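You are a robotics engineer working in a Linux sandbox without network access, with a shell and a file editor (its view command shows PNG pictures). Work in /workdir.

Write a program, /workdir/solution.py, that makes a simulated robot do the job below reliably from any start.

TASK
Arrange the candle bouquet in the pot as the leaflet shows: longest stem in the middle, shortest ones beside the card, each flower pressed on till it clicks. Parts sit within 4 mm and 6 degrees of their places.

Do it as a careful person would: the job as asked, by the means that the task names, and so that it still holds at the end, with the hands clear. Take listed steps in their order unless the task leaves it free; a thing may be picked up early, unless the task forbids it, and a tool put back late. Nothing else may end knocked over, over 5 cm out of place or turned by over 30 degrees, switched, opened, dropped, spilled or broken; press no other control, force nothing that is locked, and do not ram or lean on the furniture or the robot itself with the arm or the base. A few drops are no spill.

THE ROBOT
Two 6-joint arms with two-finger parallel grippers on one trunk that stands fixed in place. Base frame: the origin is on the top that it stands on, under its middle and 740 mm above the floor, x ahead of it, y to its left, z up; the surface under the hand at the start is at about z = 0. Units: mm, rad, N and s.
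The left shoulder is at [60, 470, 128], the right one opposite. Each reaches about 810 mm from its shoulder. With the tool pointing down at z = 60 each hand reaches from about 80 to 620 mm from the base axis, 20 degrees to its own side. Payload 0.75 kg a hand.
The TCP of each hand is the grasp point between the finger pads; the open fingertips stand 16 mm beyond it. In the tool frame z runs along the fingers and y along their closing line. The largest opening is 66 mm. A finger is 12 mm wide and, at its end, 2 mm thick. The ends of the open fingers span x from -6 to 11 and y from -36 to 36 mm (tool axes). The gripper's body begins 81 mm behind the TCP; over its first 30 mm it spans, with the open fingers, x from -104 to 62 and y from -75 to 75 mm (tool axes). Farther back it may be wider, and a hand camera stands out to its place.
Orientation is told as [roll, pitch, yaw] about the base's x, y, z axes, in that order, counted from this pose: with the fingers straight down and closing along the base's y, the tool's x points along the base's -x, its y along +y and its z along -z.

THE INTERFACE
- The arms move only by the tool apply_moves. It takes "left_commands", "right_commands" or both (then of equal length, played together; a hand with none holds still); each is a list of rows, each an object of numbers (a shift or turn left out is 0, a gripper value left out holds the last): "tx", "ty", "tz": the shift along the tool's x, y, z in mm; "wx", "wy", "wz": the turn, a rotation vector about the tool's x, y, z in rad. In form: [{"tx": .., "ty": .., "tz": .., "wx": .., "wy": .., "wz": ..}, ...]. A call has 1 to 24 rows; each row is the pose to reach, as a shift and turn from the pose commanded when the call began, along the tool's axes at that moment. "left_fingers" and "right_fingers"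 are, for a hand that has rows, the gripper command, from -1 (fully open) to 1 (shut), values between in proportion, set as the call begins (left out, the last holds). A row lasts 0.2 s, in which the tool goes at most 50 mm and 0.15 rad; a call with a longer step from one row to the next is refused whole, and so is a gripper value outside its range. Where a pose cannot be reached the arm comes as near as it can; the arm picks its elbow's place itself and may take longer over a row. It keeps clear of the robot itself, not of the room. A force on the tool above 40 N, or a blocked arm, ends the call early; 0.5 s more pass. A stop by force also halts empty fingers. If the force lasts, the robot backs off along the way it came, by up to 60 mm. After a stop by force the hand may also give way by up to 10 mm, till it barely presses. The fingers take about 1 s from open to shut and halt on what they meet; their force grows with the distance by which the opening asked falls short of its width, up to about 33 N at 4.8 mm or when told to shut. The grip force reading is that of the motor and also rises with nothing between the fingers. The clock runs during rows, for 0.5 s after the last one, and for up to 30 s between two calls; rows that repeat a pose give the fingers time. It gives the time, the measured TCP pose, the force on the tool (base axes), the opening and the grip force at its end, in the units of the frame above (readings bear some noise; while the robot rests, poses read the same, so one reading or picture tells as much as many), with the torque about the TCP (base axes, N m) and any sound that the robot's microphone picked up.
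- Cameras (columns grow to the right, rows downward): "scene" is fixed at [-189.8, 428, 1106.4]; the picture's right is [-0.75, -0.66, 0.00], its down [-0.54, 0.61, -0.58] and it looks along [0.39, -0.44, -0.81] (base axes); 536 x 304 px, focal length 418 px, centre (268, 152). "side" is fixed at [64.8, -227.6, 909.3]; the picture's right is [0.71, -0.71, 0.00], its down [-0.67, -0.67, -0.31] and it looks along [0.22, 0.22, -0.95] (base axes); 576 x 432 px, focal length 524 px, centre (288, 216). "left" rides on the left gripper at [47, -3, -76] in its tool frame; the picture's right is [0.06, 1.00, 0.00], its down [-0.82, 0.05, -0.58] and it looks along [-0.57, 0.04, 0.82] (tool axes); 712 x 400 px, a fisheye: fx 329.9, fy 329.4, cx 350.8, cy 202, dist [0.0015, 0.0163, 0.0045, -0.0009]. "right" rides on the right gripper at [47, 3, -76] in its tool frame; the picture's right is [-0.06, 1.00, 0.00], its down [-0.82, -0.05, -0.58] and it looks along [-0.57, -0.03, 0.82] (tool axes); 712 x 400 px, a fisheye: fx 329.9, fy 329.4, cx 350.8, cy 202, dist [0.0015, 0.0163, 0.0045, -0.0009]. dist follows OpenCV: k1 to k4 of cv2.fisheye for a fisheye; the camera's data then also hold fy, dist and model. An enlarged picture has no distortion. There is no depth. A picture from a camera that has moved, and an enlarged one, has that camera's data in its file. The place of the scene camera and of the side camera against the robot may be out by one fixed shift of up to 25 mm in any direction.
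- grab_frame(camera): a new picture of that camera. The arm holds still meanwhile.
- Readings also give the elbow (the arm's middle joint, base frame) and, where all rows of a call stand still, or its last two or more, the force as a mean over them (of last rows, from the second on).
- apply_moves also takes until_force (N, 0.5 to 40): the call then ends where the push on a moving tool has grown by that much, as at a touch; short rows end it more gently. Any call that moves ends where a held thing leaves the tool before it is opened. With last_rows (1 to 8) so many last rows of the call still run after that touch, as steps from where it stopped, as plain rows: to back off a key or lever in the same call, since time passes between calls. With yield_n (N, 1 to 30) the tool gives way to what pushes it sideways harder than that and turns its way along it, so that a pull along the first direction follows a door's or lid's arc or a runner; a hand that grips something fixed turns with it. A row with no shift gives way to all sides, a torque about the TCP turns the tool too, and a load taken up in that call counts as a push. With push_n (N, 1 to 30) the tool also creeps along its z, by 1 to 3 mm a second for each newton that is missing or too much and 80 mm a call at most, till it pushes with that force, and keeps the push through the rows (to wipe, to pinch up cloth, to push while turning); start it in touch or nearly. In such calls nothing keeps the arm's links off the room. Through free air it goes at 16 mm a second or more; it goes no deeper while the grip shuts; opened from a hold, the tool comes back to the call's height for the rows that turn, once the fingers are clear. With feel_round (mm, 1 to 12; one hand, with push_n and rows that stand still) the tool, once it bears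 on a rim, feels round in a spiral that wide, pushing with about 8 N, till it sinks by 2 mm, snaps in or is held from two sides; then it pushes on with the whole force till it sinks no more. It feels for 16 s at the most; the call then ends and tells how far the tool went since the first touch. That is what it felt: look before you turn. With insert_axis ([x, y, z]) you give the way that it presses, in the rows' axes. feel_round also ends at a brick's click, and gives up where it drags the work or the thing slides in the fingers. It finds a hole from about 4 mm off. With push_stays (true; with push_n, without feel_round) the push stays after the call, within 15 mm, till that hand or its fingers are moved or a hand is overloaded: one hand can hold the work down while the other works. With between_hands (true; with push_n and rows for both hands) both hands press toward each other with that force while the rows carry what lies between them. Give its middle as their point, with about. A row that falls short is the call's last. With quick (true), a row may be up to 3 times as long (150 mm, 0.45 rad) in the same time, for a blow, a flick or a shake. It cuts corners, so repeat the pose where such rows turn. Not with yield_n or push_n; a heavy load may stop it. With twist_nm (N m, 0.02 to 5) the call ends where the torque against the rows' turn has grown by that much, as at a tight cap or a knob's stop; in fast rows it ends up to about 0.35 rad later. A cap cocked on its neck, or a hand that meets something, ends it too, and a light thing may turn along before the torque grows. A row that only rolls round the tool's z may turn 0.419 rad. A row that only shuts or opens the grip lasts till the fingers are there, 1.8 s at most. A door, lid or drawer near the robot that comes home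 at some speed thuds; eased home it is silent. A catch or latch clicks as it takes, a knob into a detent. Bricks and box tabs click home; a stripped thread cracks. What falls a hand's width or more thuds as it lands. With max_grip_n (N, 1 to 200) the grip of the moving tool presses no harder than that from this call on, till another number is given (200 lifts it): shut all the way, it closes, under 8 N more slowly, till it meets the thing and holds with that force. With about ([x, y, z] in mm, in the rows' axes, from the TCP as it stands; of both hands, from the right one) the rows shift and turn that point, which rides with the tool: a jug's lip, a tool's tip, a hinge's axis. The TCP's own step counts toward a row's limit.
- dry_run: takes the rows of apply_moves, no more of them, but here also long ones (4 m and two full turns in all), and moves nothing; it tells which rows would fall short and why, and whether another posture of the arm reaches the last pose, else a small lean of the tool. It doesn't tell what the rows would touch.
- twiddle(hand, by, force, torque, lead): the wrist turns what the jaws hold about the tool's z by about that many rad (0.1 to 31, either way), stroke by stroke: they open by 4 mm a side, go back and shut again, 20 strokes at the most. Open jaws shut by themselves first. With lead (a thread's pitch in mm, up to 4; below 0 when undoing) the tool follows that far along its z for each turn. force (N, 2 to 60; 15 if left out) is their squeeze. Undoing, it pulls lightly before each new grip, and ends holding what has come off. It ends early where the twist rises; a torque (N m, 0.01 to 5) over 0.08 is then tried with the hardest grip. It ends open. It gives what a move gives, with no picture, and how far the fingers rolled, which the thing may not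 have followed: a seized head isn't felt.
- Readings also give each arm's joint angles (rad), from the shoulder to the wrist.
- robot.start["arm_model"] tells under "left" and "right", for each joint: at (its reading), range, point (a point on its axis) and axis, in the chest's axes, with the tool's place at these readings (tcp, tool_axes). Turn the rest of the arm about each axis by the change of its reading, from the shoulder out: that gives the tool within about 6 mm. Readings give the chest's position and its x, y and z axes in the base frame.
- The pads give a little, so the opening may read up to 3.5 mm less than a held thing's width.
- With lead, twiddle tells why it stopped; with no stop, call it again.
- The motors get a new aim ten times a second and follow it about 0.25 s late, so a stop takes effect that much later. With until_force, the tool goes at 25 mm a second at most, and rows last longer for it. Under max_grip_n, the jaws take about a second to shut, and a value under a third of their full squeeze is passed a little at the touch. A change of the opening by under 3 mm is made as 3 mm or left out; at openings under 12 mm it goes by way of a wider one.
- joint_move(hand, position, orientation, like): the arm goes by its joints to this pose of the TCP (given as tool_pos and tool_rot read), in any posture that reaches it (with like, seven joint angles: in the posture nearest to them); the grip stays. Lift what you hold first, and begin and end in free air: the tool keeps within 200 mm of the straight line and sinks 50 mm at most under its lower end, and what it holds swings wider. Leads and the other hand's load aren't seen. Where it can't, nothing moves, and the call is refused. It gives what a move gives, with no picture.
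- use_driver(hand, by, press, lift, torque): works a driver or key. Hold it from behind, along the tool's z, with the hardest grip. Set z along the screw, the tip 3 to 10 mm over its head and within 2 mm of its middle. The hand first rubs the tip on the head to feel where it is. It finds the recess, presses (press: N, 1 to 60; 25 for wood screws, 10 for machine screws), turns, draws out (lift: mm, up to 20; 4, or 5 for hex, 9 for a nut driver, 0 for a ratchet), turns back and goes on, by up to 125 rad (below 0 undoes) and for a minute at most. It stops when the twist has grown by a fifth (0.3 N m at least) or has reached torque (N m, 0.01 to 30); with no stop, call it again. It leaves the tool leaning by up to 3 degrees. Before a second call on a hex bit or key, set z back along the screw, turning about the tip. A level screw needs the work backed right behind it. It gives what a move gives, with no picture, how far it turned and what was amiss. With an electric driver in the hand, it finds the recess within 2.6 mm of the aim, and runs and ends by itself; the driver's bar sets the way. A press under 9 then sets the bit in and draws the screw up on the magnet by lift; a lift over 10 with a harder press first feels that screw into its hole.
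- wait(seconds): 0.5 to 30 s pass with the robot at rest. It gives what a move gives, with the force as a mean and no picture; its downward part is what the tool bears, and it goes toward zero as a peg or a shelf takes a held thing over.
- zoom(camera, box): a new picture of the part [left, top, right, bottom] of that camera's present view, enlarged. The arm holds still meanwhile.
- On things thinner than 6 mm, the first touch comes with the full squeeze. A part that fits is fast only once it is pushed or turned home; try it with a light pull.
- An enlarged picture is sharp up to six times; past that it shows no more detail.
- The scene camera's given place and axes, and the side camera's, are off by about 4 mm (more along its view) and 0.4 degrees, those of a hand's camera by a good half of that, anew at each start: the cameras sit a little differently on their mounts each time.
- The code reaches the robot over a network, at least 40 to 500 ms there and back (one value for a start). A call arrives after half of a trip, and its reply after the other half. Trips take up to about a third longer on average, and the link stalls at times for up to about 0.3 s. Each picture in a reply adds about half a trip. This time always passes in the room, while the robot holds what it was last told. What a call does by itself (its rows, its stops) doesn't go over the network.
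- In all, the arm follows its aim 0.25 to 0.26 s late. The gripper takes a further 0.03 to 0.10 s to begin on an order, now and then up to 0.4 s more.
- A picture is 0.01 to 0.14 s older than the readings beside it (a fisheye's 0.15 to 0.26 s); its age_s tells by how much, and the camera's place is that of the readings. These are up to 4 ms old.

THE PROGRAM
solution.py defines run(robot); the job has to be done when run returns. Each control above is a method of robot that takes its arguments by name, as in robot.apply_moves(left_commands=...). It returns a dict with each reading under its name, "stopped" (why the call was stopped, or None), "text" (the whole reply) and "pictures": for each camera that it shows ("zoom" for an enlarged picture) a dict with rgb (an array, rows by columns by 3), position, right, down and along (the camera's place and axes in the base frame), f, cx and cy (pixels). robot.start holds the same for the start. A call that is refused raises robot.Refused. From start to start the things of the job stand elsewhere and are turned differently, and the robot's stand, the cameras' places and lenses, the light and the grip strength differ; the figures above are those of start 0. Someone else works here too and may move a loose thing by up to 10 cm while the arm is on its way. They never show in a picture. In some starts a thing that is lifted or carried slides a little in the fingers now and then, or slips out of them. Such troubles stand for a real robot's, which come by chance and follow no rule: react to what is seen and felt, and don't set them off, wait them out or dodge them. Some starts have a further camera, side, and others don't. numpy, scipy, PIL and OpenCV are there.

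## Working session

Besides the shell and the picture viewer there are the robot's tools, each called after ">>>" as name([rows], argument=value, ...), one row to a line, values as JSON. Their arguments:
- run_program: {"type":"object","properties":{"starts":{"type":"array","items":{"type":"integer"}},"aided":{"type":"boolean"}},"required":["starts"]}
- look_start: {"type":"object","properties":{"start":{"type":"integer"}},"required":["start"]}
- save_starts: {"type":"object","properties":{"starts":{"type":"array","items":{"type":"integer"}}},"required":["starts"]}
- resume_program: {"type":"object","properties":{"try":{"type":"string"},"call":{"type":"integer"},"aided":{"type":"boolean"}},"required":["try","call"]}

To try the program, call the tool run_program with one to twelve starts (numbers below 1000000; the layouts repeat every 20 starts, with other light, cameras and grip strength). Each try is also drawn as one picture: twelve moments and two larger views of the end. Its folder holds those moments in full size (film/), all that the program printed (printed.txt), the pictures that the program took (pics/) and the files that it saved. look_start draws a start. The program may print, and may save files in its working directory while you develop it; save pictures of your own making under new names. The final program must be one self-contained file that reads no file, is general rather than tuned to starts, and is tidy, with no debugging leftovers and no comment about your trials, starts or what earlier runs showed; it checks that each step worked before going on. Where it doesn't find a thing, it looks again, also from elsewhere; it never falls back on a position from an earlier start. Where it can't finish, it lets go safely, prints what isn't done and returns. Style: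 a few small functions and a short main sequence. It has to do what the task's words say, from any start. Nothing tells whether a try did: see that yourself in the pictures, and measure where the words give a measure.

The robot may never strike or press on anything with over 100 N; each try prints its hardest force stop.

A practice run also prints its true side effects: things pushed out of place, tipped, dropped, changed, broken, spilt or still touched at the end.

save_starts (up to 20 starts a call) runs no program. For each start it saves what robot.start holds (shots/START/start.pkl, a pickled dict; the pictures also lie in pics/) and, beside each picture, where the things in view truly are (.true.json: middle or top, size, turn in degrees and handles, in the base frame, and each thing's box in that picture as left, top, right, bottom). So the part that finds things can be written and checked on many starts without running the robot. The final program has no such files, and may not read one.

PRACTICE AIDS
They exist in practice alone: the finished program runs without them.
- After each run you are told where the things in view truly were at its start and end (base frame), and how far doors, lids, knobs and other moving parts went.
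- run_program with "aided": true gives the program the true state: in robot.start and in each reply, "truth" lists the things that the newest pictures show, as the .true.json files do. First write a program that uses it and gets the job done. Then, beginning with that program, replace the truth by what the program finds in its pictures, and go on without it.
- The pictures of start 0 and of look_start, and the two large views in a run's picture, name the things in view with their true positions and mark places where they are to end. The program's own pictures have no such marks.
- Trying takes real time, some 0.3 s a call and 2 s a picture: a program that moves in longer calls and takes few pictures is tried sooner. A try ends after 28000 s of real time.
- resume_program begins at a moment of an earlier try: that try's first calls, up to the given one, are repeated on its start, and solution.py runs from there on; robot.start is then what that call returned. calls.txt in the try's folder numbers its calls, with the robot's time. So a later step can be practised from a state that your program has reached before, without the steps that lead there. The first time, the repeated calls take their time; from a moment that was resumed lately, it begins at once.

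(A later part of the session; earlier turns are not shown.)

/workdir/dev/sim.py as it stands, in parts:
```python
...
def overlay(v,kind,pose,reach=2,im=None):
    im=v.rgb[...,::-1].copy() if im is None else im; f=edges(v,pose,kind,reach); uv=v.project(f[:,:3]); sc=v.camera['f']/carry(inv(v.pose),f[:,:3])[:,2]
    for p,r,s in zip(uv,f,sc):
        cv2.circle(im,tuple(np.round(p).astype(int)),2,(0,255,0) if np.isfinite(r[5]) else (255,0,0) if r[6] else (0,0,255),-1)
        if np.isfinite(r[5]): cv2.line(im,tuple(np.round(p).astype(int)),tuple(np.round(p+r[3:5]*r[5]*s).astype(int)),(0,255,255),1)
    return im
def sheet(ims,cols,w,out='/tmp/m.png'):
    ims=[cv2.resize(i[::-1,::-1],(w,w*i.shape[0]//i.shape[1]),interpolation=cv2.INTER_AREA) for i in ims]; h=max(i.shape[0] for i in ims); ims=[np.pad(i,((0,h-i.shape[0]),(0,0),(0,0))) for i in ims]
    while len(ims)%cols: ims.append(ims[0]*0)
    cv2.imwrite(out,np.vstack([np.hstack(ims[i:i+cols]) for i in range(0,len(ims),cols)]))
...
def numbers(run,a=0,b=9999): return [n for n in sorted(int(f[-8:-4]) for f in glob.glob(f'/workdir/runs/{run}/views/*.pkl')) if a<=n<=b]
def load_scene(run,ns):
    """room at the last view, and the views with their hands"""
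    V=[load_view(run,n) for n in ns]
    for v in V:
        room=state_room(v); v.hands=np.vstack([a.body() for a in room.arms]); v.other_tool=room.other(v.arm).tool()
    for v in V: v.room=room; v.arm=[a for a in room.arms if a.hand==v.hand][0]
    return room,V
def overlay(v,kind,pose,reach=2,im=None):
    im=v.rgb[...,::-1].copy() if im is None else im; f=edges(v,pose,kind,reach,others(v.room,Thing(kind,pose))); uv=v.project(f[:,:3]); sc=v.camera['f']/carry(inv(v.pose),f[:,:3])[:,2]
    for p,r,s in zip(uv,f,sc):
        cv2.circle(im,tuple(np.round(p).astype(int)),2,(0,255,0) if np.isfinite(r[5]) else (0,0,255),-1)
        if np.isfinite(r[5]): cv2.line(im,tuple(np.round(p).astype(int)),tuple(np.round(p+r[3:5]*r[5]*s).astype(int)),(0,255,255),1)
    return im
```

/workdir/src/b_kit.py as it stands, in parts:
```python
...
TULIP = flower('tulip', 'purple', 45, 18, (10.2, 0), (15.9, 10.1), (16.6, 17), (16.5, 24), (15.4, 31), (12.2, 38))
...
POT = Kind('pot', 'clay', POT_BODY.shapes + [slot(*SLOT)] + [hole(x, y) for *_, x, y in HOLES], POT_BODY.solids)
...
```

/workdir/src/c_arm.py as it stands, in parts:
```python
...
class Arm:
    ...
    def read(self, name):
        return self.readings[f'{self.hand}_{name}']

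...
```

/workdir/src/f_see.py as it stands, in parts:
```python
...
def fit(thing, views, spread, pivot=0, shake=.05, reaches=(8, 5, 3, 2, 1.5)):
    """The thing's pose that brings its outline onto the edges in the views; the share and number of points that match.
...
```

```bash
cd /workdir && cat src/h_survey.py; cat dev/dry.py dev/sim.py
```

```text
# ---------------------------------------------------------------- finding the parts

def hulls(room, views):
    """For each colour, the cells over the table that most views show in it, placed things left out."""
    cells, colours = TABLE.reshape(-1, 3), ('leaf', 'pink', 'purple', 'yellow', 'wood', 'white')
    votes = np.zeros((len(cells), len(colours)), np.int8)
    for view in views:
        least = view.tone[..., 2] - norm(view.tone[..., :2], axis=-1)
        bright = (ndimage.white_tophat(least, 25) > .2) & (likeness(view.tone, 'white') > 1.3)
        masks = [likeness(view.tone, colour) > .6 for colour in colours[:-1]] + [bright]
        seen = np.dstack([cv2.dilate(mask.astype(np.uint8), np.ones((3, 3))) for mask in masks]) > 0
        dark, clay = (likeness(view.tone, colour) > .5 for colour in ('dark', 'clay'))
        ballots = np.where(seen, 2, np.where(np.array([dark, dark | clay])[..., None], 0, -3)).astype(np.int8)
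        for part in np.array_split(np.arange(len(cells)), 8):
            spots = view.project(cells[part])
            part, (u, v) = part[view.shows(spots)], spots[view.shows(spots)].round().astype(int).T
            votes[part] += ballots[(cells[part, 2] < POT_TOP).astype(int), v, u]
    found = {}
    for colour, count in zip(colours, votes.T):
        points = cells[count > 4].astype(float)
        for thing in [room.pot, *room.placed.values()]:
            points = points[distance(thing, points) > (2 if thing is room.pot else 10)]
        found[colour] = points
    return found


def clusters(points, least):
    """The groups of cells that nearly adjoin."""
    cells, mask = tuple(((points - TABLE[0, 0, 0]) / 4).round().astype(int).T), np.zeros(TABLE.shape[:3], bool)
    mask[cells] = True
    labels = ndimage.label(ndimage.binary_dilation(mask), np.ones((3, 3, 3)))[0][cells]
    return [points[labels == label] for label in np.flatnonzero(np.bincount(labels) >= least)]


def main_axis(points):
    return np.linalg.eigh(np.cov(points.T))[1][:, -1]


def heading_of(points):
    """The turn that lays x along the points, as seen from above."""
    return spin(np.arctan2(*main_axis(points[:, :2])[::-1]))


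def blobs(group):
    """The middles of the round heaps in a group of cells."""
    while len(group) > 150:
        middle = group[np.argmax((cdist(group[::9], group) < 18).sum(1)) * 9]
        for _ in range(4):
            middle = group[norm(group - middle, axis=1) < 26].mean(0)
        yield middle
        group = group[norm(group - middle, axis=1) > 32]


def attitudes(kind, middle, leans, count=1):
    """A flower there, leaning by each of the leans (degrees) in count directions."""
    turns = [spin(2 * np.pi * i / count) @ pitch(np.radians(lean)) for lean in leans for i in range(count if lean else 1)]
    return [Thing(kind, shift(middle) @ turn @ rise(-kind.centre)) for turn in turns]


def guesses(colour, group):
    """For each thing that may have given these cells, the poses that it may have."""
    middle, size = group.mean(0), np.ptp(group, axis=0)
    if colour == 'white':
        leans = [spin(angle, 1, 2) @ rise(-53) for angle in (0, 1.57, -1.57)]
        return [[Thing(CARD, shift(middle) @ heading_of(group) @ lean) for lean in leans]] * int(28 < norm(size) < 90)
    if colour == 'leaf':
        axis = main_axis(group)
        along, top = (group - middle) @ axis, group[:, 2].max()
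        standing = size[2] > .6 * norm(size[:2])
        kind = min((LONG, MEDIUM, SHORT), key=lambda kind: abs(kind.length - (top - 2 if standing else np.ptp(along))))
        ends = [(middle + along.max() * axis, axis), (middle + along.min() * axis, -axis)]
        ends += [([*middle[:2], kind.length + 6], np.array([0, 0, 1]))] * int(standing)
        return [[Thing(kind, pointing(*end) @ rise(-kind.length)) for end in ends]]
    kind = next(kind for kind in FLOWERS if kind.colour == colour)
    return [attitudes(kind, middle, (0, 90), 5) for middle in blobs(group)] if size.max() < 110 else []


def find_block(cells, views):
    """The block, from the cells that look like wood."""
    for group in clusters(cells[cells[:, 2] < 20], 2000):
        guess = Thing(BLOCK, shift(group.mean(0) * [1, 1, 0]) @ heading_of(group))
        block, match = best_fit([guess], views, [8, .01, 1e-4, .1], shake=1, reaches=(12, 8, 6, 5))
        if match > .3:
            return block
    raise Trouble('the block is not to be seen')


def plausible(room, thing):
    """Whether a part may be there: it rests on something, is not where something else is, and is not of the next kit."""
    points, middle, things = thing.points, thing.middle, room.things()
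    gap = min(points[:, 2].min(), *(distance(other, points).min() for other in things))
    alone = all(distance(other, middle) > (8 if other.kind.colour == thing.kind.colour else -8) for other in things)
    ours = middle[1] < min(room.loose[0].middle[1] + 85, TABLE[..., 1].max() - 25)
    return gap < 10 and points[:, 2].min() > -14 and alone and ours


def find_parts(room, views):
    """Note the block and the loose parts; return the kinds that are missing."""
    room.loose, cells = [], hulls(room, views)
    room.loose = [block := find_block(cells.pop('wood'), views)]
    groups = [(colour, group) for colour, points in cells.items() for group in clusters(points, 15)]
    if len(fallen := cells['leaf'][cells['leaf'][:, 2] < 20]) > 15:     # the pot may hide the middle of a lying stem
        groups.append(('leaf', fallen))
    options = [things for colour, group in groups for things in guesses(colour, group)]
    options += [[Thing(seat.kind, block.pose @ turn @ seat.pose) for turn in TURNS[::18]] for seat in SEATS]
    options += [[Thing(place.kind, room.pot.pose @ place.pose)] for place, stem in STEM_UNDER.items()
                if stem in room.placed and place not in room.placed]
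    missing = [place.kind for place in PLACES if place not in room.placed]
    for kind in {load.kind for load in room.held()} & set(missing):
        missing.remove(kind)
    found = [best_fit(things, views, [5, 4, .04, .1], things[0].kind.centre, shake=1, reaches=(12, 8, 6, 5))
             for things in options if things[0].kind in missing]
    for thing, match in sorted(found, key=lambda result: -result[1]):
        if match > .22 and thing.kind in missing and plausible(room, thing):
            missing.remove(thing.kind)
            room.loose.append(thing)
    return missing


def find_placed(room, views):
    """Note which places are filled. A flower counts only if it has clicked."""
    for place in PLACES:
        if any(STEM_UNDER.get(other) is place for other in room.placed):
            continue
        part = room.placed.get(place, Thing(place.kind, room.pot.pose @ place.pose))
        match = best_fit([part], views, [2, 1, .01, .01], shake=1, reaches=(6, 4, 3))[1]
        if match > .45 and place not in STEM_UNDER:
            room.placed[place] = part
        elif match < .12:
            room.placed.pop(place, None)


def survey(room):
    """Find the pot and the parts; the first time, calibrate the arms as well."""
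    for arm in room.arms:
        park(room, arm)
    room.unseen = max([190] + [corners(part)[:, 2].max() + 10 for part in room.placed.values()])
    room.loose = []
    views, sightings = sweep(room), {arm: [] for arm in room.arms}
    find_pot(room, views)
    if not room.calibrated:
        calibrate(room, sightings, (40, 80), 4)
        for view in views:
            view.place()
    find_placed(room, views)
    if find_parts(room, views):
        find_parts(room, views + sweep(room))
    room.unseen = 0
    room.extend([room.pot] if room.calibrated else room.things())
    if not room.calibrated:
        room.left = max(thing.middle[1] for thing in room.things()) + 85
        calibrate(room, sightings, (20, 45), 3)
        room.calibrated = True


def watch(room, arm):
    """Make sure, with this arm's camera as it stands, that no bare table shows where a thing should be.

    Glare and the blur between two colours look grey too, so each fresh survey calls for stronger evidence.
    """
    view = View(room, arm)
    glare = view.tone[..., 2] + arm.white[2] > np.log(256)
    bare = ndimage.binary_erosion(likeness(view.tone, 'table') & ~glare)
    for thing, limit in [(room.pot, .25)] + [(part, .5) for part in room.loose if part.kind in FLOWERS]:
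        spots = view.project(corners(thing, 12))
        u, v = spots[view.shows(spots)].round().astype(int).T
        if bare[v, u].sum() / len(spots) > limit + .1 * room.setbacks:
            raise Trouble(f'the {thing.kind.name} is not where it was')


def opening(flower, views):
    """Roughly the way that a flower opens: there the folds of its petals cast fine shadows, while the rest is smooth."""
    ways, score = unit(RANDOM.normal(size=(2000, 3))), 0
    for view in views:
        back = view.pose[:3, 3] - flower.middle
        facing, scale = ways[ways @ unit(back) > .4], view.camera['f'] / norm(back)
        fine, coarse = (cv2.GaussianBlur(view.tone[..., 2], (0, 0), size * scale) for size in (.3, 1))
        spots = view.project(flower.middle + (flower.kind.solids[0][0] - 2) * facing).astype(np.float32)[None]
        folds = cv2.remap(abs(fine - coarse), spots[..., 0], spots[..., 1], cv2.INTER_LINEAR)[0].clip(0, .07)
        cosines = ways @ facing.T
        score += ((cosines > (.7 if flower.kind is TULIP else .37)) | (cosines < -.98)) @ (folds - .03)
    return ways[score.argmax()]


def slips(part):
    """A stem or the card as it may be mistaken: end for end, or shifted along its length."""
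    return [Thing(part.kind, part.pose @ rise(part.kind.centre + along) @ pitch(angle) @ rise(-part.kind.centre))
            for along, angle in product(range(-36, 37, 12), (0, np.pi))]


def refit(guesses, views, tilt=.2):
    kind = guesses[0].kind
    thing, match = best_fit(guesses, views, [5, 4, tilt, .4], kind.centre, shake=1, reaches=(8, 5, 4, 3, 2, 1.5))
    if match < .25:
        raise Trouble(f'the {kind.name} is not where it was')
    return thing


def bearing(room, arm, flower, views):
    """Find out whether a flower stands, or else how it lies."""
    kind, middle = flower.kind, flower.middle
    if opening(flower, views)[2] > .9:
        return refit(attitudes(kind, middle, [0]), views, 1e-4)
    views = views + [look(room, arm, [flower], (30, 60), [view.pose for view in views])]
    way = opening(flower, views)
    fallen = sorted(attitudes(kind, middle, (40, 58, 90, 120, 153), 16), key=lambda thing: -thing.pose[:3, 2] @ way)
    return refit(fallen[:12] + attitudes(kind, middle, [90] * (kind is TULIP), 16), views, .05)


def inspect(room, part):
    """Measure a loose part from close by."""
    arm, views, is_flower = room.arms[int(part.middle[1] < 0)], [], part.kind in FLOWERS
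    park(room, room.other(arm))
    for slopes in (50, 70) if is_flower else (35, 55), (30, 50):
        views.append(look(room, arm, [part], slopes, [view.pose for view in views]))
        watch(room, room.other(arm))
        found = refit(attitudes(part.kind, part.middle, (0, 90), 8) if is_flower else slips(part), views)
    if is_flower:
        found = bearing(room, arm, found, views)
    lowest = found.points[:, 2].min()
    gap = lowest - BLOCK.length * (lowest > 18)     # it rests on the table or on the block
    part.pose = rise(-gap * (gap < 2.5)) @ found.pose
    room.extend([part])


exec(open('/workdir/dev/sim.py').read())
class View:
    def __init__(s,room,arm,points=None,border=0): s.room=room; s.pose=arm.eye(arm.q); s.other_tool=room.other(arm).tool(); s.arm=arm
def fit(thing,*a,**k): return thing.pose,1.
def watch(*a): pass
def upside_down(*a): return 0
def refit(g,*a): return g[0],1.
def stands(f,v): return f.pose[2,2]>.9
Arm.holds=lambda s:True
_grip=Arm.grip
def _g(s,o): _grip(s,o)
Arm.glide_=Arm.glide
def _glide(s,way,step,rest=0,**k):
    s.command=way[-1]; s.robot.r=dict(s.robot.r,**{s.hand+'_finger_gap':max(s.opening,s.width)}); s.readings.update(s.robot.put(s.hand,s.command)); s.readings['clicked']=False
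Arm.glide=_glide
def _go(s,tool,*a,**k): s.glide([s.reach(tool)-SAG],1); return 0
Arm.slide=Arm.settle=Arm.creep=_go
def _lower(s,tool,force,*a):
    if force>30: tool=rise(15)@tool
    _go(s,tool); s.readings['clicked']=force>30; return 0
Arm.lower=_lower
def snapshot(room,arm): return dict(pot=room.pot.pose,loose=[(t.kind.name,t.pose) for t in room.loose],placed={PLACES.index(p):t.pose for p,t in room.placed.items()},far=room.far,left=room.left,
      arms={a.hand:dict(q=a.q,cal=a.calibration,mount=a.mount,gap=a.read('finger_gap'),width=a.width,load=a.load and (a.load.kind.name,a.load.pose)) for a in room.arms})
PROBLEMS=[]; STATS=[]
_travel=travel
def travel(room,arm,*goals):
    if goals and not passable(room,arm,arm.q,goals[0],room.safety(arm,np.array([arm.q,goals[0]])),40): PROBLEMS.append((snapshot(room,arm),arm.hand,goals[0],sys._getframe(1).f_code.co_name))
    return _travel(room,arm,*goals)
_plan=plan
def plan(room,part,place):
    m=_plan(room,part,place); STATS.append('%d%s%s%.0f'%(PLACES.index(place),m.arm.hand[0],'' if m.place else 'R',m.merit)); return m
def survey(room):
    for a in room.arms: park(room,a)
    STATS.append('turned')
if __name__=='__main__':
  for n in map(int,sys.argv[1:]):
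    room=make_room(n); t=time.process_time(); STATS.clear(); PROBLEMS.clear()
    for a in room.arms: a.glide([REST-SAG],1)
    for _ in range(25):
        if len(room.placed)==11 or room.setbacks>3: break
        try: work(room)
        except Trouble as e:
            import traceback; STATS.append('<%s %s>'%(e,[f.name for f in traceback.extract_tb(e.__traceback__)][2:-2])); room.setbacks+=1
            for a in room.arms: a.glide([REST-SAG],1)
    if room.home is not None: turn_pot(room,home_merit); STATS.append('home %.1f'%home_merit(room))
    for pl in TALL if len(room.placed)==11 else ():
        for a in (0,1,2):
            try: straighten(room,room.placed[pl],4*np.array([np.cos(a),np.sin(a),0])); STATS.append('s')
            except Trouble as e: STATS.append('<%s>'%e); [x.glide([REST-SAG],1) for x in room.arms]
    print(n,len(room.placed),'cpu %.0f'%(time.process_time()-t),*STATS,flush=True); pickle.dump(PROBLEMS,open(f'/tmp/prob{n}.pkl','wb'))
import glob,json,pickle,time,sys
exec(''.join(open(f).read() for f in sorted(glob.glob('/workdir/src/*.py'))))
np.set_printoptions(suppress=True,linewidth=200,precision=1)
KINDS={'long flower stem':LONG,'medium flower stem':MEDIUM,'short flower stem':SHORT,'greeting pick':CARD,'pink peony candle':PEONY,'purple tulip candle':TULIP,'yellow rose candle':ROSE,'terracotta pot':POT,'stem block':BLOCK}
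def truth_things(n):
    out=[]
    for f in sorted(glob.glob(f'/workdir/shots/{n}/pics/*.true.json')):
        for t in json.load(open(f))['things']:
            if not any(t['name']==o['name'] and t['centre']==o['centre'] for o in out): out.append(t)
    return out
def as_thing(t):
    k=KINDS[t['name']]; c=np.array(t['centre']); y=np.radians(t['yaw'])
    if k is POT: return Thing(k,shift([c[0],c[1],75])@spin(y))
    if k is BLOCK: return Thing(k,shift([c[0],c[1],0])@spin(y+np.pi/2))
    if t['tilt']>45: return Thing(k,pointing(c,np.array([np.cos(y),np.sin(y),0]))@rise(-k.length/2))
    return Thing(k,shift(c)@spin(y)@rise(-k.length/2))
def make_room(n):
    rob=Fake(n); room=Room(rob)
    T=[as_thing(t) for t in truth_things(n) if t['name'] in KINDS]
    room.pot=[t for t in T if t.kind is POT][0]; room.loose=[t for t in T if t.kind is not POT]; room.unseen=0
    room.far=max(t.middle[0]+t.kind.solids[0][0] for t in T)+10; room.left=max(t.middle[1] for t in T)+85
    return room
def load_view(run,n):
    d=pickle.load(open(f'/workdir/runs/{run}/views/{n:04d}.pkl','rb')); v=View.__new__(View); v.__dict__.update(d); v.n=n
    v.rgb=cv2.imread(f'/workdir/runs/{run}/views/{n:04d}.'+('png' if run<'015' else 'jpg'))[...,::-1]; v.tone=(tones(v.rgb)-d['white']).astype(np.float32); return v
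def overlay(v,kind,pose,reach=2,im=None):
    im=v.rgb[...,::-1].copy() if im is None else im; f=edges(v,pose,kind,reach); uv=v.project(f[:,:3]); sc=v.camera['f']/carry(inv(v.pose),f[:,:3])[:,2]
    for p,r,s in zip(uv,f,sc):
        cv2.circle(im,tuple(np.round(p).astype(int)),2,(0,255,0) if np.isfinite(r[5]) else (255,0,0) if r[6] else (0,0,255),-1)
        if np.isfinite(r[5]): cv2.line(im,tuple(np.round(p).astype(int)),tuple(np.round(p+r[3:5]*r[5]*s).astype(int)),(0,255,255),1)
    return im
def sheet(ims,cols,w,out='/tmp/m.png'):
    ims=[cv2.resize(i[::-1,::-1],(w,w*i.shape[0]//i.shape[1]),interpolation=cv2.INTER_AREA) for i in ims]; h=max(i.shape[0] for i in ims); ims=[np.pad(i,((0,h-i.shape[0]),(0,0),(0,0))) for i in ims]
    while len(ims)%cols: ims.append(ims[0]*0)
    cv2.imwrite(out,np.vstack([np.hstack(ims[i:i+cols]) for i in range(0,len(ims),cols)]))
def true_thing(v,kind,near):
    L=[t for t in v.truth if KINDS.get(t['name']) is kind]
    return as_thing(min(L,key=lambda t:norm(np.array(t['centre'])-near))) if L else None

class Fake:
    class Refused(Exception): pass
    def __init__(s,n): s.start=pickle.load(open(f'/workdir/shots/{n}/start.pkl','rb')); s.r=dict(s.start); s.r['stopped']=None; s.moves=0; s.cmd={}
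    def put(s,h,q):
        s.cmd[h]=q; q=q+SAG; T=links(SIDES[h],q)[2]; s.r=dict(s.r); s.r[h+'_tool_pos']=T[:3,3]; s.r[h+'_tool_rot']=Rotation.from_matrix(T[:3,:3]@DOWNWARD).as_euler('xyz'); s.r[h+'_joint angles']=np.insert(q,2,0); s.moves+=1; return s.r
    def joint_move(s,hand,position,orientation,like): return s.put(hand,np.delete(like,2))
    def wait(s,seconds): return s.r
    def apply_moves(s,**kw):
        for h in SIDES:
            if h+'_commands' in kw:
                r=kw[h+'_commands'][-1]; q=s.cmd[h]; s.r=dict(s.r); s.r[h+'_finger_gap']=33*(1-kw[h+'_fingers'])
                return s.put(h,joints(SIDES[h],links(SIDES[h],q)[2]@twist([r[k] for k in('tx','ty','tz','wx','wy','wz')]),q))
def load_sweep(run,st,state='state2.pkl'):
    S=pickle.load(open(f'/workdir/runs/{run}/{state}','rb')); room=Room(Fake(st%20)); A={a.hand:a for a in room.arms}
    for h,a in A.items(): a.calibration=S['cal'][h]
    V=[load_view(run,n) for n in S['sweep']]
    for v in V:
        a=A[v.hand]; c=a.calibration; a.calibration=v.cal; fix=inv(a.eye(v.q)@v.offset)@v.pose; a.calibration=c   # the mount of that start
        v.pose=a.eye(v.q)@v.offset@fix
    room.pot=Thing(POT,S['pot']); return room,V
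def plot_hulls(H,room):
    im=np.full((760,560+200,3),90,np.uint8); C=dict(green=(0,200,0),pink=(200,150,255),purple=(255,80,150),yellow=(0,220,255),wood=(60,110,160),white=(255,255,255))
    for c in ('wood','green','pink','purple','yellow','white'):
        for x,y,z in H[c]: cv2.rectangle(im,(int(x)-1,int(380-y)-1),(int(x)+2,int(380-y)+2),C[c],-1); cv2.rectangle(im,(int(560+z)-1,int(380-y)-1),(int(560+z)+2,int(380-y)+2),C[c],-1)
    cv2.circle(im,(int(room.pot.pose[0,3]),int(380-room.pot.pose[1,3])),62,(0,80,255),1); return im
NAMES={k.name:k for k in KINDS.values()}
def state_room(v):
    S=v.state; room=Room(Fake(0)); room.unseen=0; room.far,room.left=S['far'],S['left']; room.calibrated=True
    room.pot=Thing(POT,S['pot']); room.loose=[Thing(NAMES[n],p) for n,p in S['loose']]; room.placed={PLACES[i]:Thing(PLACES[i].kind,p) for i,p in S['placed'].items()}
    for a in room.arms:
        A=S['arms'][a.hand]; a.calibration,a.mount,a.width=A['cal'],A['mount'],A['width']; a.load=A['load'] and Thing(NAMES[A['load'][0]],A['load'][1])
        a.command=A['q']-SAG; a.robot.r=dict(a.robot.r,**{a.hand+'_finger_gap':A['gap']}); room.readings.update(a.robot.put(a.hand,a.command))
        if a.hand==v.hand: v.arm=a
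    return room
def numbers(run,a=0,b=9999): return [n for n in sorted(int(f[-8:-4]) for f in glob.glob(f'/workdir/runs/{run}/views/*.pkl')) if a<=n<=b]
def load_scene(run,ns):
    """room at the last view, and the views with their hands"""
    V=[load_view(run,n) for n in ns]
    for v in V:
        room=state_room(v); v.hands=np.vstack([a.body() for a in room.arms]); v.other_tool=room.other(v.arm).tool()
    for v in V: v.room=room; v.arm=[a for a in room.arms if a.hand==v.hand][0]
    return room,V
def overlay(v,kind,pose,reach=2,im=None):
    im=v.rgb[...,::-1].copy() if im is None else im; f=edges(v,pose,kind,reach,others(v.room,Thing(kind,pose))); uv=v.project(f[:,:3]); sc=v.camera['f']/carry(inv(v.pose),f[:,:3])[:,2]
    for p,r,s in zip(uv,f,sc):
        cv2.circle(im,tuple(np.round(p).astype(int)),2,(0,255,0) if np.isfinite(r[5]) else (0,0,255),-1)
        if np.isfinite(r[5]): cv2.line(im,tuple(np.round(p).astype(int)),tuple(np.round(p+r[3:5]*r[5]*s).astype(int)),(0,255,255),1)
    return im
```

```bash
cd /workdir && cat src/d_move.py src/g_pot.py | head -330; ls runs | tail -12
```

```text
    def call(self, control, **arguments):
        """Run a control of the robot; a stop or a refusal is a trouble."""
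        try:
            reply = getattr(self.robot, control)(**arguments)
        except self.robot.Refused as refusal:
            raise Refusal(f'refused: {refusal}')
        self.readings.update(reply)
        self.readings['clicked'] |= 'snap' in str(reply.get('heard'))
        if reply.get('stopped'):
            self.command = self.q - SAG
            raise Trouble(reply['stopped'])
        return reply

    def swing(self, q, halvings=4):
        """Go straight in joint space; what the robot refuses as a whole, in halves."""
        pose = links(self.side, q - SAG)[2]
        try:
            self.call('joint_move', hand=self.hand, position=pose[:3, 3].tolist(), like=np.insert(q - SAG, 2, 0).tolist(),
                      orientation=Rotation.from_matrix(pose[:3, :3] @ DOWNWARD).as_euler('xyz').tolist())
        except Refusal:
            if not halvings:
                raise
            for goal in (self.q + q) / 2, q:
                self.swing(goal, halvings - 1)
        self.command = q - SAG
        if norm((self.tool() - self.tool(q))[:3, 3]) > 40:
            raise Trouble(f'the {self.hand} arm has not arrived')

    def glide(self, way, step, rest=0, **options):
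        """Command the joint angles of way in turn, in rows of about step mm."""
        start, commands = inv(links(self.side, self.command)[2]), [self.command]
        for q in way:
            move = untwist(inv(links(self.side, commands[-1])[2]) @ links(self.side, q)[2])
            count = max(norm(move[:3]), 300 * norm(move[3:])) / step
            commands += list(np.linspace(commands[-1], q, int(min(count, 20 / len(way) - 1)) + 2)[1:])
        rows = [dict(zip(('tx', 'ty', 'tz', 'wx', 'wy', 'wz'), untwist(start @ pose).tolist()))
                for pose in links(self.side, np.array(commands[1:] + commands[-1:] * rest))[2]]
        self.call('apply_moves', **{f'{self.hand}_commands': rows, f'{self.hand}_fingers': 1 - 2 * self.opening / OPEN},
                  **options)
        self.command = commands[-1]

    def grip(self, opening):
        self.opening = opening
        self.glide([self.command], 1, rest=3)

    def holds(self):
        return max(self.width - 6, .5) < self.read('finger_gap') < self.width + 4

    def reach(self, tool):
        q = self.solve(tool)
        if slack(q) < -.04:
            raise Trouble('out of reach')
        return q

    def slide(self, tool, step=10):
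        """Go straight to a pose nearby, leading each joint by its friction."""
        now = self.tool()
        move = untwist(inv(now) @ tool)
        way = np.array([self.reach(now @ twist(move * share)) for share in (.25, .5, .75, 1)])
        self.glide(way - SAG + self.bias + np.clip(way[-1] - self.q, -FRICTION, FRICTION), step, rest=2)

    def settle(self, tool, back, tolerance=1., tries=3):
        """Come to a pose from a little way back, so that every joint arrives moving."""
        q = self.reach(tool)
        run = q - self.solve(shift(back) @ tool, q)
        run = np.sign(run) * np.maximum(abs(run), 2.5 * FRICTION)
        for _ in range(tries):
            self.glide([q - run - SAG + self.bias, q - SAG + self.bias + np.sign(run) * FRICTION], 8, rest=2)
            if norm((self.tool()[:3, 3] - tool[:3, 3]) * [1, 1, .5]) < tolerance:
                return
            self.bias = np.clip(self.bias + .5 * (q - self.q), -FRICTION, FRICTION)

    def creep(self, tool):
        """Come to a pose close by without first going back, by urging on the joints that fall short."""
        self.slide(tool, 3)
        for _ in range(10):
            if norm((self.tool()[:3, 3] - tool[:3, 3]) * [1, 1, .4]) < .7:
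                return
            self.glide([self.command + .7 * (self.reach(tool) - self.q)], 2, rest=1)

    def lower(self, tool, force, step=5):
        """Sink to a pose, holding the line, till there, bearing with force or clicked; tell what height is left."""
        for _ in range(40):
            height = self.tool()[2, 3] - tool[2, 3]
            if height < 1 or self.read('force')[2] > force or self.readings['clicked']:
                break
            level, below = self.reach(rise(height) @ tool), self.reach(rise(max(height - step, 0)) @ tool)
            self.glide([self.command + .6 * (level - self.q) + below - level], 2)
        return height

    def feel(self):
        """Feel round for a hole while pressing lightly down. The robot stops the call once the tool has sunk."""
        with suppress(Trouble):
            self.glide([self.command], 1, rest=1, push_n=8, feel_round=4, insert_axis=(-self.reading()[2, :3]).tolist())
        self.command = self.q


# ---------------------------------------------------------------- finding the pot, and calibrating on it

SWEEP = [(230, 150), (380, 170), (330, 20), (380, -50), (330, -210), (140, -120)]
TABLE = grid(np.arange(0, 541, 4), np.arange(-360, 361, 4), np.arange(2, 180, 4)).astype(np.float32)


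def sweep(room):
    """Whole frames of the table from above, from many sides, taken by empty hands."""
    views, arms = [], [arm for arm in room.arms if not arm.load]
    for x, y in SWEEP:
        arm = arms[0 if y > 0 else -1]
        park(room, room.other(arm))
        for slopes in (45, 60), (60, 85):
            with suppress(NoWay):
                turn_to(room, arm, np.array([[x, y, 40]]), slopes, [view.pose for view in views[-2:]], closest=270)
                views.append(View(room, arm))
    park(room, arm)
    return views


def fit_body(pose, view):
    return fit(Thing(POT_BODY, pose), [view], [30, 30, .05, .001], -30, reaches=(60, 40, 25, 15, 8, 5))[:2]


def move_pot(room, pose):
    for thing in room.placed.values():
        thing.pose = pose @ inv(room.pot.pose) @ thing.pose
    room.pot = room.pot or Thing(POT, pose)
    room.pot.pose = pose


def find_pot(room, views):
    """The pot stands where most views show clay, turned so that its holes fall on dark spots."""
    points = TABLE[:, :, 13]
    votes = sum(likeness(view.sample(spots), 'clay') * view.shows(spots)
                for view in views for spots in [view.project(points)])
    votes = ndimage.gaussian_filter(votes, 8)
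    pose, darkness = shift([*points.reshape(-1, 3)[votes.argmax(), :2], POT_TOP]), 0
    turns = spin(np.radians(np.arange(0, 360, 2)))
    for view in views:
        seen, match = fit_body(pose, view)
        light = view.sample(view.project(carry(seen @ turns, [[x, y, -1] for *_, x, y in HOLES + [SLOT]])))[..., 2]
        darkness = darkness + (np.median(light) - light).clip(0, .6).sum(1) * (match > .4)
    pose = pose @ turns[ndimage.gaussian_filter1d(darkness, 1.5, mode='wrap').argmax()]
    pot, _ = best_fit([Thing(POT, pose)], views, [9, .01, 1e-4, .05], shake=2, reaches=(25, 12, 8, 6, 5))
    if not darkness.any():
        raise Trouble('the pot is not to be seen')
    move_pot(room, pot.pose)


def adjust(room, sightings):
    """Fit the pot's place and both arms' calibrations to all sightings of the pot."""
    def misfit(x):
        room.pot.pose = shift([*x[:2], POT_TOP]) @ spin(x[2])
        gaps = [x[3:]]
        for arm, values in zip(room.arms, x[3:].reshape(2, -1)):
            arm.calibration = values * SPREAD
            if sightings[arm]:
                q, seen = map(np.array, zip(*sightings[arm]))
                gaps += list(untwist(inv(room.pot.pose) @ arm.eye(q) @ seen) / np.repeat([.7, .0035], 3))
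        return np.concatenate(gaps)

    start = np.r_[untwist(room.pot.pose)[[0, 1, 5]], np.ravel([arm.calibration / SPREAD for arm in room.arms])]
    misfit(least_squares(misfit, start, loss='soft_l1', f_scale=2, ftol=1e-4).x)


def calibrate(room, sightings, slopes, count):
    """Add about count sightings of the pot for each arm."""
    for arm in room.arms:
        park(room, room.other(arm))
        seen = sightings[arm]
        wanted, eyes = len(seen) + count, [arm.eye(q) for q, _ in seen]
        for _ in range(2 * count):
            turn_to(room, arm, corners(room.pot), slopes, eyes, [room.pot], roll=1.)
            pose, match = fit_body(room.pot.pose, View(room, arm))
            limit = max(80 / (1 + len(seen)), 16)
            if match < .2 or norm((pose - room.pot.pose)[:3, 3]) > limit:
                raise Trouble('the pot is not where it was')
            view = View(room, arm, corners(Thing(POT, pose)))
            eyes.append(view.pose)
            turned = [Thing(POT, pose @ spin(angle)) for angle in (-.12, 0, .12)]
            pot, match = best_fit(turned, [view], [9, 9, .1, .1], reaches=(6, 4, 3, 2, 1.5))
            if match > .5 and norm(untwist(inv(room.pot.pose) @ pot.pose)[3:]) < limit / 300:
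                seen.append((view.q, view.offset @ inv(view.pose) @ pot.pose))
                adjust(room, sightings)
            if len(seen) == wanted:
                break
        if len(seen) < 3:
            raise Trouble(f'the {arm.hand} camera does not make out the pot')


028_start102
028_start104
028_start106
028_start107
028_start108
028_start113
033_start104
033_start208
033_start217
033_start227
033_start241
033_start253
```

```bash
cd /workdir && cat src/f_see.py; ./lg 033_start253 545 556 | cut -c1-220; echo ....; ./lg 033_start253 731 741 | cut -c1-220
```

```text
# ---------------------------------------------------------------- seeing

# From which hue to which (degrees), and how strong.
COLOURS = {'clay': (14, 31.3, .6), 'wood': (31.3, 42.5, .45), 'yellow': (41, 68, .8), 'green': (70, 150, .4),
           'purple': (-130, -34, .3), 'pink': (-42, 16, .36), 'print': (-20, 22, .3), 'stick': (27, 44, .45),
           'leaf': (58, 150, .25)}


def tones(rgb):
    """Two colour differences and the brightness, all as logarithms."""
    r, g, b = np.moveaxis(np.log(cv2.GaussianBlur(rgb.astype(np.float32), (0, 0), .8) + 6), -1, 0)
    return np.dstack([r - (g + b) / 2, .866 * (g - b), np.maximum(np.maximum(r, g), b)])


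def table_tone(rgb):
    """The tone of the grey table, which fills most of the lit part of the picture."""
    tone = tones(rgb).reshape(-1, 3)
    lit = tone[tone[:, 2] > np.percentile(tone[:, 2], 90) - .8]
    return np.median(lit[norm((lit - np.median(lit, 0))[:, :2], axis=1) < .2], 0)


def ramp(x, low, high):
    return np.clip((x - low) / (high - low), 0, 1)


def likeness(tone, colour):
    """How much these tones, taken against the table's, look like the colour."""
    strength, light = np.hypot(tone[..., 0], tone[..., 1]), tone[..., 2]
    if colour == 'hole':
        return -light / .6
    if colour == 'dark':
        return ramp(light, -.55, -.7) * (1 - likeness(tone, 'green'))
    if colour == 'table':
        return (strength < .2) & (abs(light) < .35)
    if colour == 'white':                   # brighter than the table, or warmer, in the glow of the block or the pot
        plain = np.clip(1.2 + 2.5 * light, .3, 2.7) + ramp(tone[..., 0], .08, .16)
        return np.maximum(ramp(strength, .48, .36) * plain, 1.5 * likeness(tone, 'print'))
    hue, (low, high, usual) = np.degrees(np.arctan2(tone[..., 1], tone[..., 0])), COLOURS[colour]
    if colour in ('green', 'yellow'):       # in the pot's glow a stem turns dark olive, and a rose deep orange
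        low = low - (28 * ramp(light, -.5, -.9) if colour == 'green' else 6 * ramp(strength, .7, .9))
    shade = np.clip(1.2 - 1.5 * light, .6, 2) if colour == 'stick' else 1
    return ramp(np.minimum(hue - low, high - hue), -1.5, 1.5) * ramp(strength / usual, .2, .9) * shade


def pixels(camera, x, y, z):
    """Where points, given in the camera's axes, are in its picture."""
    if camera.get('model') == 'fisheye':
        off = np.hypot(x, y) + 1e-9
        angle = np.arctan2(off, z)
        z = off / (angle * np.polyval([*camera['dist'][::-1], 1], angle * angle) + 1e-9)
    return np.stack([camera['cx'] + camera['f'] * x / z, camera['cy'] + camera.get('fy', camera['f']) * y / z], -1)


class View:
    """A picture from a hand camera: the whole frame, or enlarged round some points."""

    def __init__(self, room, arm, points=None):
        arm.call('wait', seconds=.5)
        self.room, self.arm, self.q = room, arm, arm.q
        self.hands = np.vstack([each.body() for each in room.arms])
        self.other_tool = room.other(arm).tool()
        if points is None:
            self.camera = arm.call('grab_frame', camera=arm.hand)['pictures'][arm.hand]
        else:
            spots = pixels(arm.camera, *carry(inv(arm.eye(self.q)), points).T)
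            size = np.array(arm.camera['rgb'].shape[1::-1])
            half = np.clip(np.ptp(spots, axis=0).max() / 2 + 25, 50, 195)
            centre = np.clip((spots.min(0) + spots.max(0)) / 2, half, size - half)
            box = np.r_[centre - half, centre + half].astype(int).tolist()
            self.camera = arm.call('zoom', camera=arm.hand, box=box)['pictures']['zoom']
        rgb = self.camera.pop('rgb')
        if arm.white is None:
            arm.white = table_tone(rgb)
        self.tone = (tones(rgb) - arm.white).astype(np.float32)
        self.offset = inv(arm.reading() @ arm.mount) @ lens(self.camera)
        self.place()

    def place(self):
        self.pose = self.arm.eye(self.q) @ self.offset

    def project(self, points):
        return pixels(self.camera, *np.moveaxis(carry(inv(self.pose), points), -1, 0))

    def shows(self, spots):
        return ((spots > 2) & (spots < np.array(self.tone.shape[1::-1]) - 3)).all(-1)

    def sample(self, spots):
        spots = spots.astype(np.float32)
        return cv2.remap(self.tone, spots[..., 0], spots[..., 1], cv2.INTER_LINEAR, borderMode=cv2.BORDER_REPLICATE)


def outline(view, pose, pieces, is_hole):
    """Points on the outline of convex pieces, or of a hole through them, with their normals in the picture."""
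    hulls = []
    for piece in pieces:
        piece = carry(pose, piece)
        ring = piece[cv2.convexHull(view.project(piece).astype(np.float32), returnPoints=False)[:, 0]]
        corners = view.project(ring)
        sides = np.roll(corners, -1, 0) - corners
        arc = np.r_[0, np.cumsum(norm(sides, axis=1))]
        marks = np.linspace(0, arc[-1], int(np.clip(arc[-1] / 10, 16, 120)), endpoint=False)
        points = np.stack([np.interp(marks, arc, np.r_[v, v[0]]) for v in ring.T], 1)
        normals = unit(sides[:, ::-1] * [1, -1])
        hulls.append((points, normals[np.searchsorted(arc, marks, 'right') - 1], normals, (normals * corners).sum(1)))
    kept = []
    for hull in hulls:
        spots, keep = view.project(hull[0]), np.ones(len(hull[0]), bool)
        for other in hulls:
            if other is not hull:
                outside = (spots @ other[2].T - other[3]).max(1)
                keep &= outside < 0 if is_hole else outside > 2
        kept.append(np.c_[hull[0], hull[1]][keep & view.shows(spots)])
    return np.split(np.vstack(kept), [3], 1)


def screened(points, eyes, balls, things, colour=None):
    """Whether the points are hidden from the eyes by balls or things, or stand before a thing of their colour."""
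    way, steps = unit(eyes - points)[..., None, :], np.arange(-128, 130, 5)
    rays, offsets = points[..., None, :] + way * steps[:, None], balls[:, :3] - points[..., None, :]
    along, reach = (offsets * way).sum(-1), norm(eyes - points, axis=-1)[..., None] - balls[:, 3] - 10
    hidden = ((along > 0) & (along < reach) & ((offsets ** 2).sum(-1) - along ** 2 < (balls[:, 3] + 2.5) ** 2)).any(-1)
    for thing in things:
        hidden |= (distance(thing, rays if thing.kind.colour == colour else rays[..., steps > 3, :]) < 1).any(-1)
    return hidden


def others(room, thing):
    """All that is known in the room, but for the thing itself."""
    things = room.things() + room.held()
    alike = [other for other in things if other.kind.name == thing.kind.name]
    itself = min(alike, key=lambda other: norm(other.middle - thing.middle), default=None)
    return [other for other in things if other is not itself]


def edges(view, pose, kind, reach, things):
    """The outline points in plain sight, their normals in the picture, how far out the edge lies (nan: none), their weight."""
    found = []
    for colour, pieces in kind.shapes:
        points, normals = outline(view, pose, pieces, colour == 'hole')
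        plain = ~screened(points, view.pose[:3, 3], view.hands, things, colour)
        points, normals = points[plain], normals[plain]
        if not len(points):
            continue
        steps = np.arange(-26.5, 27) * reach / 20
        scale = view.camera['f'] / carry(inv(view.pose), points)[:, 2:]
        tone = view.sample(view.project(points)[:, None] + (steps * scale)[..., None] * normals[:, None])
        total = np.cumsum(likeness(tone, colour), 1)
        contrast = (2 * total[:, 6:47] - total[:, :41] - total[:, 12:53]) / 6
        best = (contrast * (1 - .3 * np.linspace(-1, 1, 41) ** 2)).argmax(1)
        out = np.where(contrast.max(1) > .4, (best - 20) * reach / 20, np.nan)
        ragged = np.searchsorted(kind.ragged, carry(inv(pose), points)[:, 2]) == 1
        found.append(np.c_[points, normals, out, np.where(ragged, .05, 1)])
    return np.vstack(found + [np.zeros((0, 7))])


def fit(thing, views, spread, pivot=0, shake=.05, reaches=(8, 5, 3, 2, 1.5)):
    """The thing's pose that brings its outline onto the edges in the views; the share and number of points that match.

    spread tells how far it may be off: sideways, up, in tilt and in turn, about the point pivot up its axis.
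    shake tells how far each camera may be off, and the views are corrected by what is found.
    """
    centre, things = (thing.pose @ rise(pivot))[:3, 3], others(views[0].room, thing)
    prior = 1 / np.r_[np.repeat(spread, [2, 1, 2, 1]), [shake] * 2 * len(views)] ** 2
    total, pose = np.zeros(len(prior)), thing.pose
    for reach in reaches:
        rows, gaps, weights, shown = [], [], [], np.zeros(2)
        for i, view in enumerate(views):
            found = edges(view, pose, thing.kind, reach, things)
            shown += len(found), found[:, 6].sum()
            points, normals, out, weight = np.split(found[np.isfinite(found[:, 5])], [3, 5, 6], 1)
            local = carry(inv(view.pose), points)
            across = np.c_[normals, -(normals * local[:, :2]).sum(1) / local[:, 2]] @ view.pose[:3, :3].T
            rows.append(np.c_[across, np.cross(points - centre - total[:3], across), np.kron(np.eye(len(views))[i], normals)])
            gaps.append(out[:, 0])
            weights.append(weight[:, 0])
        rows, gaps, weights, step = np.vstack(rows), np.concatenate(gaps), np.concatenate(weights), np.zeros(len(prior))
        for scale in (reach, reach / 2, reach / 4, reach / 4):
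            trust = rows.T * weights / (1 + weights ** .5 * ((gaps - rows @ step) / scale) ** 2) ** 2
            step = np.linalg.solve(trust @ rows + np.diag(prior), trust @ gaps - prior * total)
        total += step
        pose = shift(centre) @ twist(total[:6]) @ shift(-centre) @ thing.pose
        for view, nudge in zip(views, step[6:].reshape(-1, 2)):
            view.pose = view.pose @ shift(np.r_[-nudge, 0])
    matched = weights @ np.exp(-weights ** .5 * (1.5 * (gaps - rows @ step) / reach) ** 2)
    return pose, matched / (shown[1] + 1e-9) * min(shown[0] / 30, 1), matched


def sight(room, arm, eyes, thing):
    """The share of the thing that stands out plainly for this arm's camera, from each of the eyes."""
    points = thing.points[np.searchsorted(thing.kind.ragged, Thing(thing.kind, np.eye(4)).points[:, 2]) != 1]
    points = points[::len(points) // 30 + 1]
    return 1 - screened(points, eyes[:, None], room.other(arm).body(), others(room, thing), thing.kind.colour).mean(1)


def crowding(heading, other):
    """The cost of two views that look along nearly the same line, and so tell little of depth."""
    return -np.log(np.sin(heading - other) ** 2 + .03)


def turn_to(room, arm, points, slopes, known=(), things=(), closest=160, roll=.6):
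    """Point the arm's camera at the points, from above by slopes (degrees), with the things in sight.

    It looks across the known views; a first view leaves room for a second one across it.
    """
    middle, count = (points.min(0) + points.max(0)) / 2, 4000
    closest = max(closest, 2.2 * norm(points - middle, axis=1).max())
    away, heading = closest + 250 * RANDOM.random(count) ** 2, RANDOM.uniform(0, 2 * np.pi, count)
    eyes = shift(middle) @ spin(heading) @ pitch(np.radians(90 + RANDOM.uniform(*slopes, count))) @ rise(-away)
    tools = eyes @ spin(RANDOM.normal(0, roll, count)) @ pitch(RANDOM.uniform(.35, .5, count)) @ shift(-arm.mount[:3, 3])
    q = arm.solve(tools)
    cost = (away - closest) / 200 + .08 * norm(q - arm.q, axis=1)
    good = np.flatnonzero((slack(q) > .15) & (abs(q[:, 4]) > .3) & (tools[:, 2, 3] > 75))
    margin = room.safety(arm, q[good])
    cost[good] -= np.minimum(margin, 50) / 50
    good = good[margin > 18][np.argsort(cost[good[margin > 18]])]
    good = np.concatenate([good[heading[good] // .2 == sector][:16] for sector in range(32)])
    q, heading, cost = q[good], heading[good], cost[good]
    cost -= 4 * sum(sight(room, arm, eyes[good, :3, 3], thing) for thing in things)
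    if known:
        cost += np.max([crowding(heading, np.arctan2(*(middle - pose[:3, 3])[1::-1])) for pose in known], 0)
    else:
        cost += (cost + crowding(heading[:, None], heading)).min(1, initial=99)
    travel(room, arm, *q[np.argsort(cost)[:5]])


def corners(thing, inset=0):
    """Points round a thing."""
    rings = [lathe((max(half) - inset, z0 + inset), (max(half) - inset, z1 - inset)) for *half, z0, z1 in thing.kind.solids]
    return carry(thing.pose, np.vstack(rings)[::6])


def look(room, arm, things, slopes, known=(), frame=None):
    """An enlarged view of the things, or of the points frame, from a new place."""
    frame = np.vstack([corners(thing) for thing in things]) if frame is None else frame
    turn_to(room, arm, frame, slopes, known, things)
    return View(room, arm, frame)


def best_fit(things, views, *spread, **options):
    """The best of some guesses, fitted to the views, and its match. A slim thing must not win by being hidden."""
    poses, results = [view.pose for view in views], []
    for thing in things:
        pose, match, count = fit(thing, views, *spread, **options)
        results.append((match if thing.kind in FLOWERS else match * count, Thing(thing.kind, pose), match))
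        for view, pose in zip(views, poses):
            view.pose = pose
    return max(results, key=lambda result: result[0])[1:]
553 TROUBLE the pot is not where it was ['work', 'deliver', 'line_up', 'measure', 'find_again']
553 SURVEY
....
733 refit [725, 731] tulip[258.1 -220.9 23.2 y-18 t99.2](253 -222 23 y-81 t0) m0.68 d [-15.2 6.2 26.2 16.7 98.1 -12.6]
733 refit [725, 731] tulip[253.3 -220.5 22.9 y1 t0.0](253 -222 23 y-81 t0) m0.42 d [-2.3 -0.4 -3.4 -0. -0. 1.5]
733 PLAN tulip[253.3 -220.5 22.5 y1 t0.0](253 -222 23 y-81 t0) right merit 4.6 tilt 10 z 25 w 33 7 
739 seize [739] tulip[253.1 -221.0 22.6 y1 t0.0](253 -222 23 y-81 t0) m0.19 d [-0.2 -0.5 0.1 -0. -0. 0. ]
739 TROUBLE the tulip is not where it was ['attempt', 'arrange', 'work', 'take', 'seize']
739 let go right [5.1, 4.6, -2.1] 49.0
```

```bash
cd /workdir && ./lg 033_start253 520 560 | cut -c1-200; ls runs/033_start253/views | tail -0; cat > /tmp/v253.py <<'E'
exec(open('/workdir/dev/sim.py').read())
run='033_start253'
ns=numbers(run,535,553); print(ns)
room,V=load_scene(run,ns[-2:])
ims=[overlay(v,POT,room.pot.pose) for v in V]
print(fit(room.pot,V,[3,.01,1e-4,.02],shake=1.5)[1:])
room,V=load_scene(run,[739])
part=min([t for t in room.loose if t.kind is TULIP],key=lambda t:norm(t.middle-[253,-222,20]))
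ims+=[overlay(V[0],TULIP,part.pose),V[0].rgb[...,::-1].copy()]
sheet(ims,2,600)
E
python3 /tmp/v253.py
```

```text
523 refit [516, 521] short[314.9 41.4 48.5 y166 t0.2](314 41 48 y-79 t0) m0.92 d [-2. 0.4 39.9 0.3 -1.3 5.1]
523 PLAN short[314.9 41.4 48.5 y166 t0.2](314 41 48 y-79 t0) left merit 7.3 tilt 45 z 43 w 7 4 
530 seize [530] short[315.8 41.6 48.1 y166 t0.2](314 41 48 y-79 t0) m0.68 d [-0.8 -0.4 -0.4 -0. -0. -0. ]
531 settle [-0.4 -0.7 -0.8] [0.5, -0.4, 3.7]
535 seize [535] short[315.7 41.6 48.0 y166 t0.2](314 41 48 y-79 t0) m0.62 d [ 0.1 0.1 -0.1 -0. -0. -0. ]
537 settle [-0.1 -0. -0.9] [2.1, -0.4, 3.1]
544 took gap 5.5 [1.5, -1.2, -4.5]
553 TROUBLE the pot is not where it was ['work', 'deliver', 'line_up', 'measure', 'find_again']
553 SURVEY
[535, 544, 549, 553]
(np.float64(0.024803085850560676), np.float64(6.696833179676186))
```

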